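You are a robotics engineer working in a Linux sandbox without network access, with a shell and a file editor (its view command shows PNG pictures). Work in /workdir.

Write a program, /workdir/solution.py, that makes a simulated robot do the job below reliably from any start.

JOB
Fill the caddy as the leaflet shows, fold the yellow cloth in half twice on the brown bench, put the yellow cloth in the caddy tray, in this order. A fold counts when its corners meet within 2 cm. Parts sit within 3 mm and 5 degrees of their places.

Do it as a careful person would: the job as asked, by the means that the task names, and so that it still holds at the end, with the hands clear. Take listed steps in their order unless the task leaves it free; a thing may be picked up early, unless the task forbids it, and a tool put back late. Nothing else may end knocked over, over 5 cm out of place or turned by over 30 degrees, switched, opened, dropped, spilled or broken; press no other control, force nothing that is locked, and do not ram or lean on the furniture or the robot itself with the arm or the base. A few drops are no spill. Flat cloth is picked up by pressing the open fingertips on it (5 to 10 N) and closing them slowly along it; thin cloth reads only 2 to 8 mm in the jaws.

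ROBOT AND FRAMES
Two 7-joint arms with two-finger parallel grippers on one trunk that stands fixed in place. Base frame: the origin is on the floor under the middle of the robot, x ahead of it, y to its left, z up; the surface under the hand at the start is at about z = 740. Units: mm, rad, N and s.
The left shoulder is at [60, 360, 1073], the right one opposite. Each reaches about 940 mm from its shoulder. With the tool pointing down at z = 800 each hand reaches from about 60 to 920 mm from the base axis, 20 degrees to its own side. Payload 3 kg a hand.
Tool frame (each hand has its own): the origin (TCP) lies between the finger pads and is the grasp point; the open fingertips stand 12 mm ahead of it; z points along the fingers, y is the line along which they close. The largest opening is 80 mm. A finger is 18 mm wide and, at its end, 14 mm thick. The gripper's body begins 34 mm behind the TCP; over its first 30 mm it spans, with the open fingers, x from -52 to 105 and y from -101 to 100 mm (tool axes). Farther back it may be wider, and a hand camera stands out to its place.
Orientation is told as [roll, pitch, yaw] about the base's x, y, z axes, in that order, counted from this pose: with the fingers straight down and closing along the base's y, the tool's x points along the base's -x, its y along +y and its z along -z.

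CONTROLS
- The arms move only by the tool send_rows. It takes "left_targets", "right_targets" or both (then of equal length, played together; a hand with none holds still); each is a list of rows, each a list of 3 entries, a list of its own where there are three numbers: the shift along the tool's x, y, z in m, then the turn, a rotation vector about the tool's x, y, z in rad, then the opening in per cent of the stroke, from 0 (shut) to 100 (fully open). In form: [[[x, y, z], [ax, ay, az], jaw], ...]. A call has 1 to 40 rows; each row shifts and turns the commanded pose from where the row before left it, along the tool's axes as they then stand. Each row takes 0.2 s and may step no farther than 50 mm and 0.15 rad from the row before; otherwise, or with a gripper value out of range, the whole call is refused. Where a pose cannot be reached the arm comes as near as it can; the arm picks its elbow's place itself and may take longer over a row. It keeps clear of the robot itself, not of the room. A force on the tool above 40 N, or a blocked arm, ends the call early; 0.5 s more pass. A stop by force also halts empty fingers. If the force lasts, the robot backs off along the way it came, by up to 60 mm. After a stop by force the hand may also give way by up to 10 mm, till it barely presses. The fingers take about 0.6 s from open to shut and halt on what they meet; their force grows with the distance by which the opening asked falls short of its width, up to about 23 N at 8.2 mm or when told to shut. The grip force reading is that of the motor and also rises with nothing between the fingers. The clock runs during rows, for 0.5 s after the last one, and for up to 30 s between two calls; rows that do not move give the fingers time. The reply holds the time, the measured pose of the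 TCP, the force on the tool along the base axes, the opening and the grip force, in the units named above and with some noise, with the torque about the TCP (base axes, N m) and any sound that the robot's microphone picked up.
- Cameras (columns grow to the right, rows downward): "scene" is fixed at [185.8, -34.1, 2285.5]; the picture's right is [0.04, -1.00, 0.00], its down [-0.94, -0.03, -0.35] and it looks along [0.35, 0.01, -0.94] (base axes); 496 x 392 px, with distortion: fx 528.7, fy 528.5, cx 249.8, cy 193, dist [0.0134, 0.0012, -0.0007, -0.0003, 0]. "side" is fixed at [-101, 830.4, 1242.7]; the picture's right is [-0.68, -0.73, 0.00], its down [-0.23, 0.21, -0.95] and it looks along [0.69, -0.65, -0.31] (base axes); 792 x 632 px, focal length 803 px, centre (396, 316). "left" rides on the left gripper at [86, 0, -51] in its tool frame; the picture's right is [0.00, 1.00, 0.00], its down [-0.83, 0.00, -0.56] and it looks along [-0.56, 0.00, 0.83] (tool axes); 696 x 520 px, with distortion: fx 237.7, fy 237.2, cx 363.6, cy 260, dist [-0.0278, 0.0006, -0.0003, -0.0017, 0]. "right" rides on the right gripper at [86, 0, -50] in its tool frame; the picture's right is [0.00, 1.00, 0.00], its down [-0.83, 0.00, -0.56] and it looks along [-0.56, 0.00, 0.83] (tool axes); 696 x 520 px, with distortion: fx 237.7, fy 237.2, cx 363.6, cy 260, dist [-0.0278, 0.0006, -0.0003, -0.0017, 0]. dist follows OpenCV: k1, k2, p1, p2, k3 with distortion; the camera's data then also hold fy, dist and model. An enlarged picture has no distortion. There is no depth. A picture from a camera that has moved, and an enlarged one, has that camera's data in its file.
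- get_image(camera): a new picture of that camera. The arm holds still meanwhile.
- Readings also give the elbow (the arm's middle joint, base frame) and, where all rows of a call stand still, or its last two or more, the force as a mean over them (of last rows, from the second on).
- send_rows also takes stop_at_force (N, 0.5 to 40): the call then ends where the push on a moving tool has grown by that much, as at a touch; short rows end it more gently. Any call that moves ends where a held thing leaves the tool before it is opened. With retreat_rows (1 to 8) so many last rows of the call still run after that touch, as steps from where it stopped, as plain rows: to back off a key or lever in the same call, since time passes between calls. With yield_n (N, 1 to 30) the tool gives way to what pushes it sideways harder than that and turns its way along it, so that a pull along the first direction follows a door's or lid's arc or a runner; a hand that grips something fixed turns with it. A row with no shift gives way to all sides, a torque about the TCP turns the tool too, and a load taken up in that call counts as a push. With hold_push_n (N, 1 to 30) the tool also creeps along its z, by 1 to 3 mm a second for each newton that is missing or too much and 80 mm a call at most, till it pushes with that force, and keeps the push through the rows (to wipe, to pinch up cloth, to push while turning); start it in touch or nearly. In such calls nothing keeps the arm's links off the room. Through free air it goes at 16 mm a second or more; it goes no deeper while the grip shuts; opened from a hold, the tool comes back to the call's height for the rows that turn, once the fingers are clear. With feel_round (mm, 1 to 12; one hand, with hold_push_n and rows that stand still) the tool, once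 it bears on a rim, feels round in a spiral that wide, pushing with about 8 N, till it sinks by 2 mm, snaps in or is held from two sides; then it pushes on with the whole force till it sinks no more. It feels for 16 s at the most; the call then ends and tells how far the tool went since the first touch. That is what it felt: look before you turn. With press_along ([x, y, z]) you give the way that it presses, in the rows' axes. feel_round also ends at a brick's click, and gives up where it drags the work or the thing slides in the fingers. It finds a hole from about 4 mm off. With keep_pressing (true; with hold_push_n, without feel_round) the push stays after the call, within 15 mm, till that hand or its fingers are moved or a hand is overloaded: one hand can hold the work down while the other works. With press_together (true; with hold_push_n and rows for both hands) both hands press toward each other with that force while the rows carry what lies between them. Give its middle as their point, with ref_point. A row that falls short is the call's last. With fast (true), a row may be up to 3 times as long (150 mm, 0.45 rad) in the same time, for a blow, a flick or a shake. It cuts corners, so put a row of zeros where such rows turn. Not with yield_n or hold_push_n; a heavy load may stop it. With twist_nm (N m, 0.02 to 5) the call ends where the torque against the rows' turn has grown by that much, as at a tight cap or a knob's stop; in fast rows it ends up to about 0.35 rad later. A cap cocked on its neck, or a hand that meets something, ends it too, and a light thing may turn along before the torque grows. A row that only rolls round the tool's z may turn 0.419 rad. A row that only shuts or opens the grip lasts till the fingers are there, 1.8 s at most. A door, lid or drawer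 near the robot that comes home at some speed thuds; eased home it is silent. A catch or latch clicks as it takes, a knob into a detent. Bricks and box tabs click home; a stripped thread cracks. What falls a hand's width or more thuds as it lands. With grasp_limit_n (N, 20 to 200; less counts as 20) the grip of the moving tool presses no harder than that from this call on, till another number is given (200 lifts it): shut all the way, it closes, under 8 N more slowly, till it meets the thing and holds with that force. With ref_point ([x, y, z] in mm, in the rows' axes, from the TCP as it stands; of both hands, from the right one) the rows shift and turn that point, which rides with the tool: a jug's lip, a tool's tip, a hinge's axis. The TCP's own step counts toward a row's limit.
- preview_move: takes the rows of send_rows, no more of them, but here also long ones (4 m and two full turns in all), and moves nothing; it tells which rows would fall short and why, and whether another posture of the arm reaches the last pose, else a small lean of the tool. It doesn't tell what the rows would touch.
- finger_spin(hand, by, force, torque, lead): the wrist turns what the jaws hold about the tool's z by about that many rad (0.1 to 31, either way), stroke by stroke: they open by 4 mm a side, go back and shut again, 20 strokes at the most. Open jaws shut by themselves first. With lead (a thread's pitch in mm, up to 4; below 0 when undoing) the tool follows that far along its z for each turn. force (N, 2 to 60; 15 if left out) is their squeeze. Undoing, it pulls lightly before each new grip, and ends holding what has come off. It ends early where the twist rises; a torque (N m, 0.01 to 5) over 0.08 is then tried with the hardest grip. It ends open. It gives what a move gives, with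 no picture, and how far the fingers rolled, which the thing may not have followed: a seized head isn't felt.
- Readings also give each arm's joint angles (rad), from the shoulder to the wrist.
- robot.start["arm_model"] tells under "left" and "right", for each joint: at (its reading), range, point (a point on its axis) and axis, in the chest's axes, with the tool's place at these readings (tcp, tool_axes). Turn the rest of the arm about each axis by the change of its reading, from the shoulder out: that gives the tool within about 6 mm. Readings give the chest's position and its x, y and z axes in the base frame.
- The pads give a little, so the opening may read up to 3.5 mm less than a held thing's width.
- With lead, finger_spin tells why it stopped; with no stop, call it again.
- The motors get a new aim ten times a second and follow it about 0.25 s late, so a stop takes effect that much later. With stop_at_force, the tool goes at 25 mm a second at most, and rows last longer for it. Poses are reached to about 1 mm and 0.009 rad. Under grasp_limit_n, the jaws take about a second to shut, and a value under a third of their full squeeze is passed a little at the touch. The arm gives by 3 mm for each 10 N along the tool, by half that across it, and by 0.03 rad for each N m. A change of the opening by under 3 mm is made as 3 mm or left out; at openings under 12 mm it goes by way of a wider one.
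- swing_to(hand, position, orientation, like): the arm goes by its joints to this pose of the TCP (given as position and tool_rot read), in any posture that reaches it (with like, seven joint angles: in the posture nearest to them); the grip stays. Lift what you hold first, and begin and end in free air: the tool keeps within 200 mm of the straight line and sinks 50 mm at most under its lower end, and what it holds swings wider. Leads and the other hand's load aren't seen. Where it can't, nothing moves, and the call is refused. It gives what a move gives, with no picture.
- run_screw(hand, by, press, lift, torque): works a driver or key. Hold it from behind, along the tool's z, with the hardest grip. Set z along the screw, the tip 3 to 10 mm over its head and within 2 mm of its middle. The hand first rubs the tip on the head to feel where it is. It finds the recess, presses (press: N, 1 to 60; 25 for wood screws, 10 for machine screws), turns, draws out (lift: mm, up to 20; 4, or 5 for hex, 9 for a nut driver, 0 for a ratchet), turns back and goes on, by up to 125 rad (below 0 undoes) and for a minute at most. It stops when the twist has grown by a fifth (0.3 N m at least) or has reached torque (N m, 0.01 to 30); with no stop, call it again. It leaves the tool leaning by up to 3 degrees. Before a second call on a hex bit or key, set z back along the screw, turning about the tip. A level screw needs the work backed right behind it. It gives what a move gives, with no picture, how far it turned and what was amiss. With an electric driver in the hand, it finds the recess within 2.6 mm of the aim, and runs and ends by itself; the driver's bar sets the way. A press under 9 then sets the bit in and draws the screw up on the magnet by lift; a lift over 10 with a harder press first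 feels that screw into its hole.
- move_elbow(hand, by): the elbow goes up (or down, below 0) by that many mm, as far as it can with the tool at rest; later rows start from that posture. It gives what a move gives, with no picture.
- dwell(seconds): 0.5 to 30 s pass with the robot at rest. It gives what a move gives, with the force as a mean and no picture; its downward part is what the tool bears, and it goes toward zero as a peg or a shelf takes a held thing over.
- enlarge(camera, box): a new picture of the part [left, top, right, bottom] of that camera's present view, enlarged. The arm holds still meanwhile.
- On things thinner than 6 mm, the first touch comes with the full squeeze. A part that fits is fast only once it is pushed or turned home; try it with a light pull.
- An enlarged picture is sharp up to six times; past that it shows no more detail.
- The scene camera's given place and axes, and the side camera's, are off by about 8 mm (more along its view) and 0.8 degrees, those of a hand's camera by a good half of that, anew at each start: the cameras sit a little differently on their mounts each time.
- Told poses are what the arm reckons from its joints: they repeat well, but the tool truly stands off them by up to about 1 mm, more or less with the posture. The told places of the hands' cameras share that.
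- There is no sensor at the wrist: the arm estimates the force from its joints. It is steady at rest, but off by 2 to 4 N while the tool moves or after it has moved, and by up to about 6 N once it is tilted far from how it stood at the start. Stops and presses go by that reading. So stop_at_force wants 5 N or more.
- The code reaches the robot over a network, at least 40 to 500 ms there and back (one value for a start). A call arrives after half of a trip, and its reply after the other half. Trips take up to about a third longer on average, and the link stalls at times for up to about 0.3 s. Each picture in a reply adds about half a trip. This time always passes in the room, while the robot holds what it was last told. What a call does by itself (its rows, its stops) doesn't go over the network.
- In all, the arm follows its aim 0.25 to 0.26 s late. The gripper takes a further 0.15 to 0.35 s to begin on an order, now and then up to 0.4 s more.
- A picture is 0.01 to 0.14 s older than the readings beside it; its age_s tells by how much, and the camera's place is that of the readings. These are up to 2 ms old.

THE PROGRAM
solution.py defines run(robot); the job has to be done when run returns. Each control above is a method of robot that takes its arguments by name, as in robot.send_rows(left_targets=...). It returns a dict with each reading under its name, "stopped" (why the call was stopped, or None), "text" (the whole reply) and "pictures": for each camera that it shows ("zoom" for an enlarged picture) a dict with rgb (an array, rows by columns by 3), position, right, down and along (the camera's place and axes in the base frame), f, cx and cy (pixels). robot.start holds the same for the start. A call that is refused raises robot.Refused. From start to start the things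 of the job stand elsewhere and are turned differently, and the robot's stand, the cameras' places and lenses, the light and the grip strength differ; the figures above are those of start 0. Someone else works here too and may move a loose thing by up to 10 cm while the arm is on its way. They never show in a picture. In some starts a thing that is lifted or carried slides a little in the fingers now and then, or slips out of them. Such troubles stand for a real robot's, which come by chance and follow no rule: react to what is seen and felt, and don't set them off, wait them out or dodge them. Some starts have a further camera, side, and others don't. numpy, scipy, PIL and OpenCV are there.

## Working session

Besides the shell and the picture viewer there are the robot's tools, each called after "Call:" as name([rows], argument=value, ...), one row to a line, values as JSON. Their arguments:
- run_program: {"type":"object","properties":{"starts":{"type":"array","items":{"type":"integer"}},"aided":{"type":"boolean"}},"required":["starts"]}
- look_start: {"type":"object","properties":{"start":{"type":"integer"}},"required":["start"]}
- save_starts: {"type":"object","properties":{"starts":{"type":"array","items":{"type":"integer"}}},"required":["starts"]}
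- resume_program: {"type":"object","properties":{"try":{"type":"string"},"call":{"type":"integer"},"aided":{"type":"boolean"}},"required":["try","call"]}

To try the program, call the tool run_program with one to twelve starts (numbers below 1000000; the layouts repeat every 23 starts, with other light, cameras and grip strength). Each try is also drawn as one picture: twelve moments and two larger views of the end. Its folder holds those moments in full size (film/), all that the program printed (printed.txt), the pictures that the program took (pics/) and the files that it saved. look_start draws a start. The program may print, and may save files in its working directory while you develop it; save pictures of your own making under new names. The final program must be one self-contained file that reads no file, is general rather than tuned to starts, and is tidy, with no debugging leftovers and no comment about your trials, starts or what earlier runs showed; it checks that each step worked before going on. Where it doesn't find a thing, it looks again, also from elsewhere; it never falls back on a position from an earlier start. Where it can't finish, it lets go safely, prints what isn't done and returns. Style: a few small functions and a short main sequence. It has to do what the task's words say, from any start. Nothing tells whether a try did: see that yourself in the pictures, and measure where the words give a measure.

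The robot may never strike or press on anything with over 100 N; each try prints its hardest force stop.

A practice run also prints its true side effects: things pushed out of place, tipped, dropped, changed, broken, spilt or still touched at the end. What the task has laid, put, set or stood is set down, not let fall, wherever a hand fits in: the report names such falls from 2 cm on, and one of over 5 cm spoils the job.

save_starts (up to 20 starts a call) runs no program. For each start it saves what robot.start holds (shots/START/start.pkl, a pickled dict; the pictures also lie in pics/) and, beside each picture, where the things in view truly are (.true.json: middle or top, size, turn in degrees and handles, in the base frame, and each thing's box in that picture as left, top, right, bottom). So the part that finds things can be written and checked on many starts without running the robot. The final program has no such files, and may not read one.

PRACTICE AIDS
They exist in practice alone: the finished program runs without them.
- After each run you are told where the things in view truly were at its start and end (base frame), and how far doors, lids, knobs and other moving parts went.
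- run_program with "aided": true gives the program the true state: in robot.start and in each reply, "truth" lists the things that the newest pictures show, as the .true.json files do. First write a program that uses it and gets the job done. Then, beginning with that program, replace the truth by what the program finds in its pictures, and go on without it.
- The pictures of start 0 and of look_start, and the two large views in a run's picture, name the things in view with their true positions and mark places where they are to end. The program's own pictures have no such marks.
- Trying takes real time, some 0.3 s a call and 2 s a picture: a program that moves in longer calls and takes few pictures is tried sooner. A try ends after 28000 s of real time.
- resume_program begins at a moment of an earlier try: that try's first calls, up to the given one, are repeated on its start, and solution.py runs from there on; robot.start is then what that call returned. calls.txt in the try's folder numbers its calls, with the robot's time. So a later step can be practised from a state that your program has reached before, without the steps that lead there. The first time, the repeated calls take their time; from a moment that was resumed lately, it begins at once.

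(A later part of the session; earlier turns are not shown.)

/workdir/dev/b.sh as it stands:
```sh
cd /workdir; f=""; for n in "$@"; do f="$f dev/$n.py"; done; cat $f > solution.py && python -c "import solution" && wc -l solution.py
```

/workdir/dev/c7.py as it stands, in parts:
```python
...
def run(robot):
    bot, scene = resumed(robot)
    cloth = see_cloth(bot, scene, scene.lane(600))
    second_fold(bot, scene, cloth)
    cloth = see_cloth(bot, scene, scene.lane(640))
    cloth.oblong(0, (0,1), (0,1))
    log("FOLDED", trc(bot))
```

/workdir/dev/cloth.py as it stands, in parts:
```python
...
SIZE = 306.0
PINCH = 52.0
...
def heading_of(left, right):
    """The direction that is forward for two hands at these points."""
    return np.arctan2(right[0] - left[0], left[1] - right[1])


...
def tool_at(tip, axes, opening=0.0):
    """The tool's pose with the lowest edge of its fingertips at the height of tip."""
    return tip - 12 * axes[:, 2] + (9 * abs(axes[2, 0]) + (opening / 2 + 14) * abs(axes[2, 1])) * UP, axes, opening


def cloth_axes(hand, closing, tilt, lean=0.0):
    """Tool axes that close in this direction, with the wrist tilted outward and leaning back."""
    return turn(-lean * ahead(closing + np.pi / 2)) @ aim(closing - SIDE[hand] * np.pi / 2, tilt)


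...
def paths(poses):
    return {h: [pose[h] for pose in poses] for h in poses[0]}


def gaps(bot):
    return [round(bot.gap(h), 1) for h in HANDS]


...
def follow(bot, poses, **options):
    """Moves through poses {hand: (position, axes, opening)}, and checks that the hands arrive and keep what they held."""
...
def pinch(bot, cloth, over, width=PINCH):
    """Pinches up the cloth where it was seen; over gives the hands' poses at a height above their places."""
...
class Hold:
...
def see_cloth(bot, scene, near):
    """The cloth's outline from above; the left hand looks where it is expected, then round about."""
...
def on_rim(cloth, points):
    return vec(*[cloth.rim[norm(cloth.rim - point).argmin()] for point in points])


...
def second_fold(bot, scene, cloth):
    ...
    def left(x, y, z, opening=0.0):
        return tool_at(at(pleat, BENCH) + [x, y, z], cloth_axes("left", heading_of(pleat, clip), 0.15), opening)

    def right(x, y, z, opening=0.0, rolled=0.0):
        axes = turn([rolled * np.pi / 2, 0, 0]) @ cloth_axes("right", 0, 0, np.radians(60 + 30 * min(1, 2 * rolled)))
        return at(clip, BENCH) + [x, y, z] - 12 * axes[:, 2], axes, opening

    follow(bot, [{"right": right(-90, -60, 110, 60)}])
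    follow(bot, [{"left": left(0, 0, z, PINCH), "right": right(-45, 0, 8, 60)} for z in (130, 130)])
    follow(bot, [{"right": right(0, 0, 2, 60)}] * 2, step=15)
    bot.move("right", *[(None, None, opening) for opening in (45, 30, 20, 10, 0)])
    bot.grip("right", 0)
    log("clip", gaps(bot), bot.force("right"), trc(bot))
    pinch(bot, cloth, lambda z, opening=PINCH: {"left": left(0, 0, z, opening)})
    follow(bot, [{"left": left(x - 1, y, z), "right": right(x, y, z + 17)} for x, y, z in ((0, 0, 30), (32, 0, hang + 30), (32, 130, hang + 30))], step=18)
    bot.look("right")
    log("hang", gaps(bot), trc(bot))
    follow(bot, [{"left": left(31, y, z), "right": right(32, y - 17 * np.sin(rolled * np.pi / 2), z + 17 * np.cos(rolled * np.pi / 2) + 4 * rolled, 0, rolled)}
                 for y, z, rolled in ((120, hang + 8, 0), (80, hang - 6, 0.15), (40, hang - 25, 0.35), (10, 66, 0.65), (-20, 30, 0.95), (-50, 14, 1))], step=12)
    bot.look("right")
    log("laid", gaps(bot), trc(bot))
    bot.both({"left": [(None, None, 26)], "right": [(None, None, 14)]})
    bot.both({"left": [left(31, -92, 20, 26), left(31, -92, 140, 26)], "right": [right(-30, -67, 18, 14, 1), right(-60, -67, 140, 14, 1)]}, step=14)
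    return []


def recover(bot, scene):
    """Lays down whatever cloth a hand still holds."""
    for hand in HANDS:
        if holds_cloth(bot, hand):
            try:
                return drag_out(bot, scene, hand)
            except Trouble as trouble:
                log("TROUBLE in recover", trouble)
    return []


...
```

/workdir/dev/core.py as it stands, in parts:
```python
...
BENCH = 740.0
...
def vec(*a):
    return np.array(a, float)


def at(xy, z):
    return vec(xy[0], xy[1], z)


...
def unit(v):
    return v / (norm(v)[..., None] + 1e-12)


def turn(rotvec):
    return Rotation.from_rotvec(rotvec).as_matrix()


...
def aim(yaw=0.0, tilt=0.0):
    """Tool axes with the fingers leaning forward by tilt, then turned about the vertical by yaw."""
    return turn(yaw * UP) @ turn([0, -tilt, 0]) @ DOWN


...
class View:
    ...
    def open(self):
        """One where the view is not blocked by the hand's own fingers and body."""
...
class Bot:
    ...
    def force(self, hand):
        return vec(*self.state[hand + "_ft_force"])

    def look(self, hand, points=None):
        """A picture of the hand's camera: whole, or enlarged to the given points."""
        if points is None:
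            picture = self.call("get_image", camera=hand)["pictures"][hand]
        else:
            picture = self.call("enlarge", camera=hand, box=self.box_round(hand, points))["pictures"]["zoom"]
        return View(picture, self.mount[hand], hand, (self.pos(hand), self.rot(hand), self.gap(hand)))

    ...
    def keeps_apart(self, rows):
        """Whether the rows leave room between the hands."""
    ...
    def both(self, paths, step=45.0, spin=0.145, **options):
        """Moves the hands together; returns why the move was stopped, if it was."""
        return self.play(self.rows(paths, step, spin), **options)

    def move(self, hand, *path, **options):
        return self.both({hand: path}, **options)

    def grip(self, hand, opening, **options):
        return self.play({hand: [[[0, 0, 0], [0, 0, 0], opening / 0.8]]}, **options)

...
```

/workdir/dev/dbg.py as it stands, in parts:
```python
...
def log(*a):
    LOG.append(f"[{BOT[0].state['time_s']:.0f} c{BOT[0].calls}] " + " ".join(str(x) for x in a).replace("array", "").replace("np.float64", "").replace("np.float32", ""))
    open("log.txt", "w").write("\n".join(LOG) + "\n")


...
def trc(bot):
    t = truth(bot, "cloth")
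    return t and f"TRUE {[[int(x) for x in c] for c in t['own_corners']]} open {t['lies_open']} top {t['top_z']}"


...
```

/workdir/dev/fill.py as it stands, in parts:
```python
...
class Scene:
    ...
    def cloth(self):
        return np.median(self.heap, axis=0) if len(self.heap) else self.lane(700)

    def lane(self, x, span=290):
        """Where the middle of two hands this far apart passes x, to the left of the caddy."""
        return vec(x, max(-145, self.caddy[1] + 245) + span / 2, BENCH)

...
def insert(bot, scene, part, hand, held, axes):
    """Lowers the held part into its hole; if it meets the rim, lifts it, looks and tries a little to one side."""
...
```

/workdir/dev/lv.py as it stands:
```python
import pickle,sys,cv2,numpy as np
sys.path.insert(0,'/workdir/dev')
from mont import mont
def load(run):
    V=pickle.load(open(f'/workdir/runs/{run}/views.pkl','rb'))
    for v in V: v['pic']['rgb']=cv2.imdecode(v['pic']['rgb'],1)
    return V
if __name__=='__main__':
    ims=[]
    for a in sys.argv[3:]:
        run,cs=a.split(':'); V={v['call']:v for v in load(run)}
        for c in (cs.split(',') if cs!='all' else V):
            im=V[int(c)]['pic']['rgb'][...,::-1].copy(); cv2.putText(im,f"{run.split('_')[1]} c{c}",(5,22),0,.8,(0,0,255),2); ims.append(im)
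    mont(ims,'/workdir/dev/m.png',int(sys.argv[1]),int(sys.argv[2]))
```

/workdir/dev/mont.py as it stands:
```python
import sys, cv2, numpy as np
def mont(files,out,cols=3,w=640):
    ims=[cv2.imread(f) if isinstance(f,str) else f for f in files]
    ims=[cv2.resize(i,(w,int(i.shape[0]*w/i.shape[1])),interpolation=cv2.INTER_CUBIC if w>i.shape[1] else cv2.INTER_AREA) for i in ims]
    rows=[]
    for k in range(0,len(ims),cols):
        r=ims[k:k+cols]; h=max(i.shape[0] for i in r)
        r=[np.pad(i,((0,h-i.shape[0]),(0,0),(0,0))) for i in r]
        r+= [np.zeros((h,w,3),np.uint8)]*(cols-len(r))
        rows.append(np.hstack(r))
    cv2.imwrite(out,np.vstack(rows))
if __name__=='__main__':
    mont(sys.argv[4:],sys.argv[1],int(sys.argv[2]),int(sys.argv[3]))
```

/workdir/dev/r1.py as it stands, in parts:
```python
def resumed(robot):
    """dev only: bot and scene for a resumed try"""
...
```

```bash
cd /workdir && cut -c1-230 runs/021_start1/log.txt; tail -3 runs/021_start1/calls.txt; python - <<'E'
import sys,os; sys.path.insert(0,'dev')
from lv import *
c=[v['call'] for v in load('021_start1')]; print(c)
os.system(f"python dev/lv.py 3 630 021_start1:{c[-4]},{c[-3]},{c[-1]}")
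E
```

```text
[184 c4] SEEN 0.56 True TRUE [[515, 66, 741], [511, 70, 754], [517, 385, 740], [530, 382, 741]] open 0.52 top 757.0
[184 c4] second [670.56 221.61 742.  ] [507.43 227.89 742.  ]
[201 c9] clip [52.1, 2.8] [ 1.  -0.3  4.8] TRUE [[514, 67, 741], [510, 71, 753], [517, 385, 740], [530, 382, 741]] open 0.52 top 757.0
[201 c10] still 1.0 986
[211 c12] shut [7.6, 2.8] [(1.6)]
[212 c13] pinched [4.5, 2.8] TRUE [[532, 71, 741], [530, 74, 754], [533, 383, 742], [540, 380, 741]] open 0.48 top 773.0
[217 c15] hang [4.5, 2.8] TRUE [[530, 328, 781], [528, 303, 795], [527, 378, 778], [536, 379, 773]] open 0.11 top 917.0
[224 c16] SHORT {'left': (([684.1, 201.8, 783.5]), ([683.37, 172.31, 767.21])), 'right': (([539.2, 196.4, 781.8]), ([540. , 160.4, 758. ]))} ['(row 33: joint 5, 7 at its end (1 is at the shoulder); short by 9.0 mm and 0.087 rad)']
[224 c16] Traceback (most recent call last):
  File "solution.py", line 1436, in run
    _run(robot)
    ~~~~^^^^^^^
  File "solution.py", line 1369, in run
    second_fold(bot, scene, cloth)
    ~~~~~~~~~~~^^^^^^^^^^^^^^^^^^^
  File "solution.py", line 1303, in second_fold
    follow(bot, [{"left": left(31, y, z), "right": right(32, y - 17 * np.sin(rolled * np.pi / 2), z + 17 * np.cos(rolled * np.pi / 2) + 4 * rolled, 0, rolled)}
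    ~~~~~~^^^^^^^^^^^^^^^^^^^^^^^^^^^^^^^^^^^^^^^^^^^^^^^^^^^^^^^^^^^^^^^^^^^^^^^^^^^^^^^^^^^^^^^^^^^^^^^^^^^^^^^^^^^^^^^^^^^^^^^^^^^^^^^^^^^^^^^^^^^^^^^^^^^^^
                 for y, z, rolled in ((120, hang + 8, 0), (80, hang - 6, 0.15), (40, hang - 25, 0.35), (10, 66, 0.65), (-20, 30, 0.95), (-50, 14, 1))], step=12)
                 ^^^^^^^^^^^^^^^^^^^^^^^^^^^^^^^^^^^^^^^^^^^^^^^^^^^^^^^^^^^^^^^^^^^^^^^^^^^^^^^^^^^^^^^^^^^^^^^^^^^^^^^^^^^^^^^^^^^^^^^^^^^^^^^^^^^^^^^^^^^^^^^
  File "solution.py", line 1085, in follow
    raise Trouble(f"a hand did not get there: {stopped}")
<run_path>.Trouble: a hand did not get there: None

[224 c16] real 139
106 216.6 s send_rows
107 216.7 s get_image
108 223.9 s send_rows
[3, 4, 10, 15]
```

View /workdir/dev/m.png

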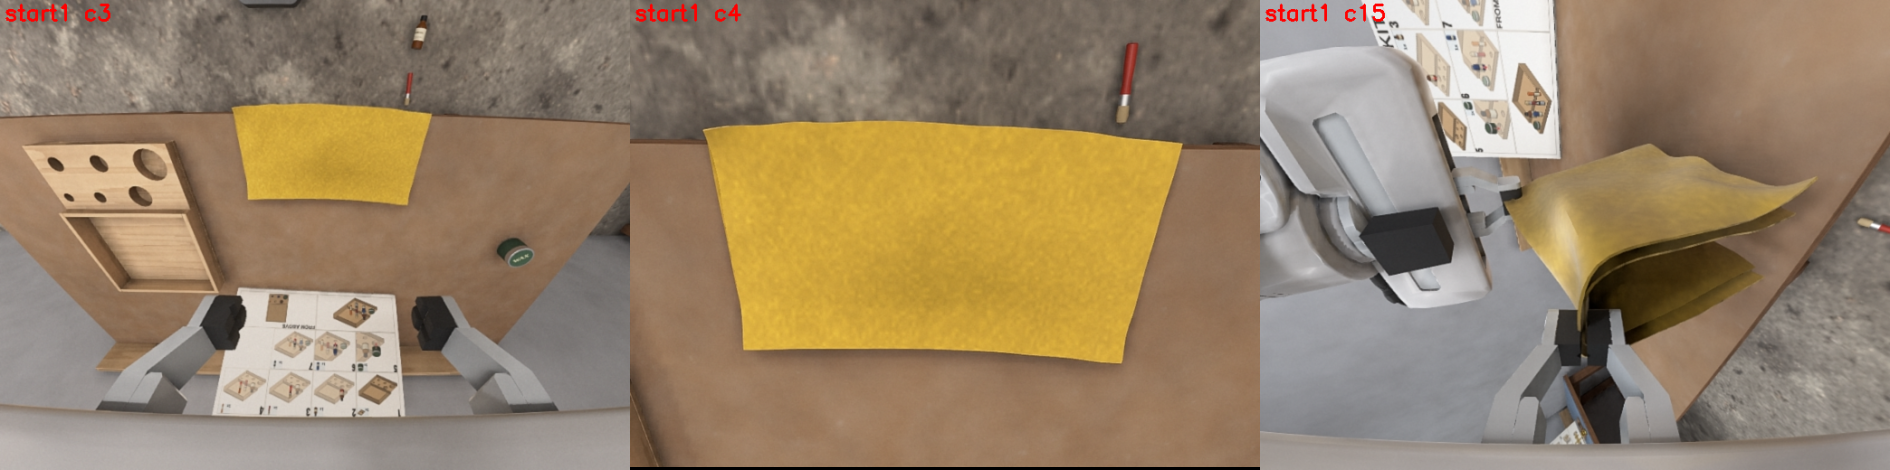

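```bash
cd /workdir && python - <<'E'
s=open('dev/cloth.py').read()
a=s.index('    def right(x, y, z, opening=0.0, rolled=0.0):'); b=s.index('def recover')
s=s[:a]+'''    def right(x, y, z, opening=0.0, rolled=0.0):
        axes = turn([-rolled * np.pi / 2, 0, 0]) @ cloth_axes("right", 0, 0, np.radians(60 + 30 * min(1, 2 * rolled)))
        return at(clip, BENCH) + [x, y, z] - 12 * axes[:, 2], axes, opening

    def laying(dy=0):
        return [{"left": left(31, y + dy, z), "right": right(32, y + dy + 17 * np.sin(rolled * np.pi / 2), z + 17 * np.cos(rolled * np.pi / 2) + 4 * rolled, 0, rolled)}
                for y, z, rolled in ((-120, hang + 8, 0), (-80, hang - 6, 0.15), (-40, hang - 25, 0.35), (-10, 66, 0.65), (20, 30, 0.95), (50, 14, 1))]

    follow(bot, [{"right": right(-90, -60, 110, 60)}])
    follow(bot, [{"left": left(0, 0, z, PINCH), "right": right(-45, 0, 8, 60)} for z in (130, 130)])
    for dy in (0, -110, -225, -300):
        rows = bot.rows(paths([{"left": left(0, dy, 0), "right": right(0, dy, 2)}] + laying(dy)), 120, 0.4)
        log(dy, bot.keeps_apart(rows), len(rows["left"]), bot.robot.preview_move(**{h + "_targets": r for h, r in rows.items()})["text"][:200])
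    follow(bot, [{"right": right(0, 0, 2, 60)}] * 2, step=15)
    bot.move("right", *[(None, None, opening) for opening in (45, 30, 20, 10, 0)])
    bot.grip("right", 0)
    log("clip", gaps(bot), bot.force("right"), trc(bot))
    pinch(bot, cloth, lambda z, opening=PINCH: {"left": left(0, 0, z, opening)})
    follow(bot, [{"left": left(x - 1, y, z), "right": right(x, y, z + 17)} for x, y, z in ((0, 0, 30), (32, 0, hang + 30), (32, -130, hang + 30))], step=18)
    bot.look("right")
    log("hang", gaps(bot), trc(bot))
    follow(bot, laying(), step=12)
    bot.look("right")
    log("laid", gaps(bot), trc(bot))
    bot.both({"left": [(None, None, 26)], "right": [(None, None, 14)]})
    bot.both({"left": [left(31, 92, 20, 26), left(31, 92, 140, 26)], "right": [right(-30, 67, 18, 14, 1), right(-60, 67, 140, 14, 0.5)]}, step=14)
    bot.move("right", right(-90, -60, 160, 14))
    return []


'''+s[b:]
open('dev/cloth.py','w').write(s)
E
sh dev/b.sh core items fill cloth r1 c7 dbg
cat > dev/last.py <<'E'
# print log of the newest run(s) and montage chosen views counted from the end
import sys,os,glob; sys.path.insert(0,'/workdir/dev')
from lv import *
r=sorted(glob.glob('/workdir/runs/*'))[-1]; name=os.path.basename(r)
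print(name); os.system(f"grep -v '^    \\|^  File' {r}/log.txt | cut -c1-230; tail -2 {r}/calls.txt; date")
c=[v['call'] for v in load(name)]
if len(sys.argv)>1:
    k=[c[int(a)] for a in sys.argv[1:]]; n=min(3,len(k))
    os.system(f"python /workdir/dev/lv.py {n} {min(630,1500//n)} {name}:{','.join(map(str,k))}")
E
```

```text
1448 solution.py
```

Call:
resume_program(try="runs/020_start1", call=92, aided=true)

```text
start 1: the program ran to its end; ended at 248 s after 28 calls; force stops 0; side effects: ck oil on the floor; ck brush on the floor; ck pen on the floor; ck filler on the floor; ck graphite on the floor; picture: runs/022_start1/film.png
truly, at the start (base frame, mm): door oil bottle middle [587.0, 335.0, 790.0], turned 36.0 degrees; round wax brush middle [849.0, 415.0, 800.0], turned -83.0 degrees; touch-up pen middle [739.0, 313.0, 796.0], turned -101.0 degrees; small wax tin middle [785.0, 642.0, 761.0], turned 128.0 degrees; filler stick middle [945.0, 463.0, 779.0], turned -108.0 degrees; lock graphite puffer middle [665.0, 331.0, 788.0], turned -121.0 degrees; yellow cloth middle [746.0, 227.0, 760.0], its own corners [[691.0, 232.0, 741.0], [744.0, 120.0, 741.0], [753.0, 212.0, 796.0], [802.0, 356.0, 741.0]], 25% lying open; brown bench top [871.0, 150.0, 740.0], turned -90.0 degrees; caddy tray top [790.0, -170.0, 748.0], turned -90.0 degrees; plywood caddy middle [730.0, -170.0, 762.0], turned -90.0 degrees
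truly, at the end (base frame, mm): door oil bottle middle [292.0, 572.0, 20.0], turned 84.0 degrees; round wax brush middle [481.0, 565.0, 11.0], turned -88.0 degrees; small wax tin middle [785.0, 642.0, 761.0], turned 128.0 degrees; lock graphite puffer middle [-143.0, 1057.0, 12.0], turned -58.0 degrees; yellow cloth middle [602.0, 228.0, 745.0], its own corners [[512.0, 171.0, 745.0], [502.0, 208.0, 751.0], [523.0, 166.0, 741.0], [528.0, 157.0, 742.0]], 29% lying open; brown bench top [871.0, 150.0, 740.0], turned -90.0 degrees; caddy tray top [790.0, -170.0, 748.0], turned -90.0 degrees
```

```bash
cd /workdir && python dev/last.py -4 -3 -1
```

```text
[184 c4] SEEN 0.56 True TRUE [[515, 66, 741], [511, 70, 754], [517, 385, 740], [530, 382, 741]] open 0.52 top 757.0
[184 c4] second [670.32 220.15 742.  ] [507.05 227.05 742.  ]
[196 c6] 0 True 17 every row is in reach
[196 c6] -110 True 17 every row is in reach
[196 c6] -225 True 18 left hand would fall short: row 5 (row 5: the arm is stretched; short by 16.0 mm and 0.0 rad; another posture of the arm reaches the last pose)
[196 c6] -300 True 18 left hand would fall short: row 4, 5, 6, 7, 8, 9, 10, 11, 12 (row 4: the arm is stretched; short by 12.0 mm and 0.0 rad; another posture of the arm reaches the last pose)
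right hand would fall short: 
[201 c9] clip [52.1, 2.8] [2.3 1.2 5. ] TRUE [[514, 67, 741], [510, 71, 753], [517, 385, 740], [530, 382, 741]] open 0.52 top 757.0
[201 c10] still 0.9997296 975
[212 c12] shut [7.6, 2.8] [(1.6)]
[213 c13] pinched [4.5, 2.8] TRUE [[531, 70, 741], [529, 73, 754], [534, 382, 742], [540, 380, 741]] open 0.48 top 773.0
[218 c15] hang [4.5, 2.8] TRUE [[527, 72, 781], [524, 47, 796], [524, 102, 779], [532, 103, 775]] open 0.11 top 918.0
[225 c17] laid [4.5, 2.8] TRUE [[512, 172, 744], [503, 211, 741], [523, 167, 741], [527, 158, 742]] open 0.25 top 796.0
[248 c24] SEEN 0.3 True TRUE [[512, 171, 745], [502, 208, 751], [523, 166, 741], [528, 157, 742]] open 0.29 top 774.0
[248 c24] oblong [152.   169.92 150.6  162.25] 1.107
[248 c24] FOLDED TRUE [[512, 171, 745], [502, 208, 751], [523, 166, 741], [528, 157, 742]] open 0.29 top 774.0
[248 c24] real 163
119 247.7 s get_image
120 247.9 s enlarge
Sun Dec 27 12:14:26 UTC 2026
022_start1
```

View /workdir/dev/m.png

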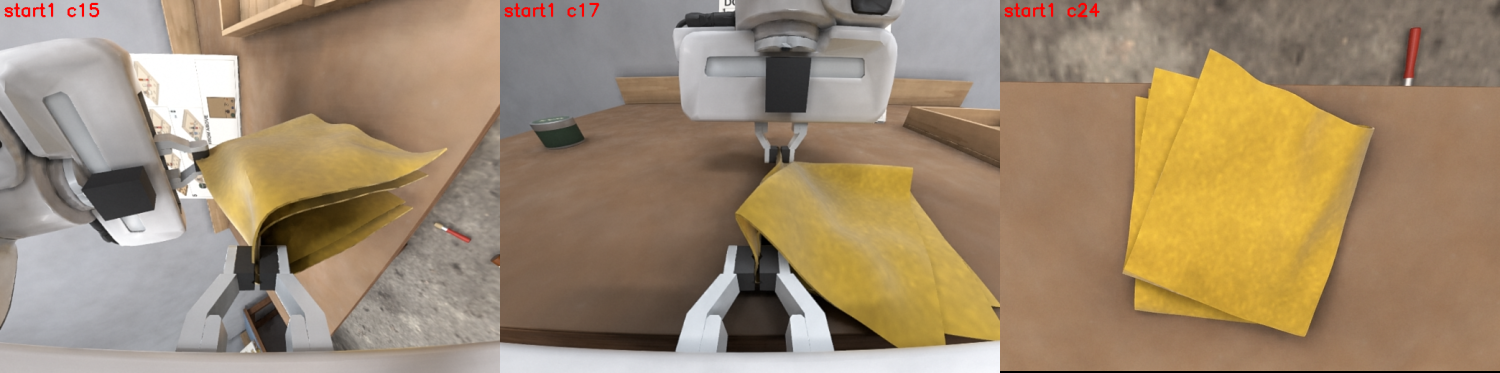

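```bash
cd /workdir; cp dev/cloth.py dev/cloth_clip.py; cat > dev/c9.py <<'E'


MOUNT = {'left': [-0.4671, 4.2579, -4.5575, -0.0025, 0.0033, -0.005], 'right': [2.49, -2.19, 1.07, -0.007, 0.002, 0.002]}
CADDY_Y = -170


def run(robot):
    bot, scene = resumed(robot)
    cloth = see_cloth(bot, scene, scene.lane(640))
    corners = cloth.corners(0)
    closed, opened = on_rim(cloth, (corners[2:].mean(0), corners[:2].mean(0)))
    pleat = closed + 62 * unit(opened - closed)
    axes = cloth_axes("right", heading_of(closed, opened), 0.0)
    w = 52
    hang = (SIZE - w) / 2

    def right(y, z, opening=0.0):
        return {"right": tool_at(at(pleat, BENCH) + [0, y, z], axes, opening)}

    follow(bot, [{"left": (vec(700, 560, 900), aim(-np.pi / 2 - 0.3, 0.7), 80)}] * 2)
    follow(bot, [right(0, 130, w)] * 2)
    pinch(bot, cloth, lambda z, opening=w: right(0, z, opening), w)
    bot.look("left")
    follow(bot, [right(0, hang + 30), right(-110, hang + 30)], step=18)
    bot.look("left")
    log("hang", gaps(bot), trc(bot))
    follow(bot, [right(y, z) for y, z in ((-100, hang + 8), (-20, hang - 25), (80, 12))], step=12)
    bot.look("left")
    log("laid", gaps(bot), trc(bot))
    bot.grip("right", 26)
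    bot.both(paths([right(122, 18, 26), right(122, 140, 26)]), step=14)
    cloth = see_cloth(bot, scene, scene.lane(640))
E
sh dev/b.sh core items fill cloth r1 c9 dbg
```

```text
1467 solution.py
```

Call:
resume_program(try="runs/017_start1", call=92, aided=true)

```text
start 1: the program ran to its end; ended at 193 s after 6 calls; force stops 0; side effects: ck oil on the floor; ck brush on the floor; ck pen on the floor; ck filler on the floor; ck graphite on the floor; picture: runs/023_start1/film.png
truly, at the start (base frame, mm): door oil bottle middle [587.0, 335.0, 790.0], turned 36.0 degrees; round wax brush middle [849.0, 415.0, 800.0], turned -83.0 degrees; touch-up pen middle [739.0, 313.0, 796.0], turned -101.0 degrees; small wax tin middle [785.0, 642.0, 761.0], turned 128.0 degrees; filler stick middle [945.0, 463.0, 779.0], turned -108.0 degrees; lock graphite puffer middle [665.0, 331.0, 788.0], turned -121.0 degrees; yellow cloth middle [746.0, 227.0, 760.0], its own corners [[691.0, 232.0, 741.0], [744.0, 120.0, 741.0], [753.0, 212.0, 796.0], [802.0, 356.0, 741.0]], 25% lying open; brown bench top [871.0, 150.0, 740.0], turned -90.0 degrees; caddy tray top [790.0, -170.0, 748.0], turned -90.0 degrees; plywood caddy middle [730.0, -170.0, 762.0], turned -90.0 degrees
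truly, at the end (base frame, mm): door oil bottle middle [292.0, 572.0, 20.0], turned 84.0 degrees; round wax brush middle [481.0, 565.0, 11.0], turned -88.0 degrees; small wax tin middle [785.0, 642.0, 761.0], turned 128.0 degrees; yellow cloth middle [622.0, 223.0, 742.0], its own corners [[552.0, 66.0, 741.0], [550.0, 69.0, 754.0], [553.0, 384.0, 742.0], [556.0, 383.0, 741.0]], 51% lying open; brown bench top [871.0, 150.0, 740.0], turned -90.0 degrees; caddy tray top [790.0, -170.0, 748.0], turned -90.0 degrees; leaflet middle [1034.0, 186.0, 873.0], turned -94.0 degrees; plywood caddy middle [730.0, -170.0, 762.0], turned -90.0 degrees
opped}")
<run_path>.Trouble: a hand did not get there: None
```

```bash
cd /workdir && python dev/last.py 3 4 5 -1
```

```text
[183 c4] SEEN 0.55 True TRUE [[552, 66, 741], [550, 69, 754], [553, 384, 742], [556, 383, 741]] open 0.51 top 754.0
[193 c6] SHORT {'right': (([639.4, 200.8, 884.7]), ([642.21, 223.24, 882.  ]))} ['(row 18: the arm is stretched; short by 22.0 mm and 0.0 rad)']
[193 c6] Traceback (most recent call last):
<run_path>.Trouble: a hand did not get there: None

[193 c6] real 13
97 188.2 s send_rows
98 192.9 s send_rows
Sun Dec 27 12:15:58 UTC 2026
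023_start1Traceback (most recent call last):
  File "/workdir/dev/last.py", line 8, in <module>
    k=[c[int(a)] for a in sys.argv[1:]]; n=min(3,len(k))
       ~^^^^^^^^
IndexError: list index out of range
```

View /workdir/dev/m.png

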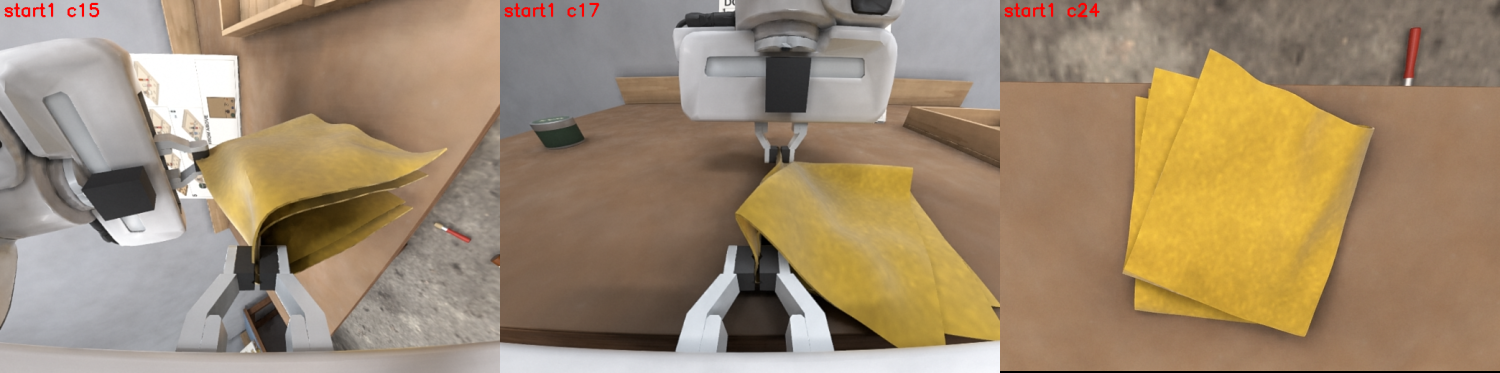

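```bash
cd /workdir; ls; ls dev; wc -l dev/*.py; cat dev/b.sh
```

```text
dev
pics
runs
shots
solution.py
start0
b.sh
ba.py
ba2.py
c1.py
c2.py
c3.py
c4.py
c5.py
c6.py
c7.py
c8.py
c9.py
cloth.py
cloth_clip.py
core.py
dbg.py
e1.py
e2.py
e3.py
fill.py
items.py
last.py
lv.py
m.png
mleft.pkl
mont.py
ov.py
ov0.png
ov1.png
p1.py
p2.py
quick.py
r1.py
shape.py
t1.py
t2.py
t3.py
t4.py
t5.py
t6.py
tops.py
v.py
    30 dev/ba.py
    44 dev/ba2.py
    70 dev/c1.py
   119 dev/c2.py
    43 dev/c3.py
   105 dev/c4.py
   123 dev/c5.py
    12 dev/c6.py
    13 dev/c7.py
    29 dev/c8.py
    32 dev/c9.py
   422 dev/cloth.py
   422 dev/cloth_clip.py
   310 dev/core.py
    69 dev/dbg.py
    23 dev/e1.py
    24 dev/e2.py
     6 dev/e3.py
   377 dev/fill.py
   247 dev/items.py
     9 dev/last.py
    14 dev/lv.py
    13 dev/mont.py
    19 dev/ov.py
    22 dev/p1.py
    34 dev/p2.py
    25 dev/quick.py
    10 dev/r1.py
    46 dev/shape.py
    17 dev/t1.py
    13 dev/t2.py
    11 dev/t3.py
    23 dev/t4.py
    14 dev/t5.py
    22 dev/t6.py
    17 dev/tops.py
    27 dev/v.py
  2856 total
cd /workdir; f=""; for n in "$@"; do f="$f dev/$n.py"; done; cat $f > solution.py && python -c "import solution" && wc -l solution.py
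```

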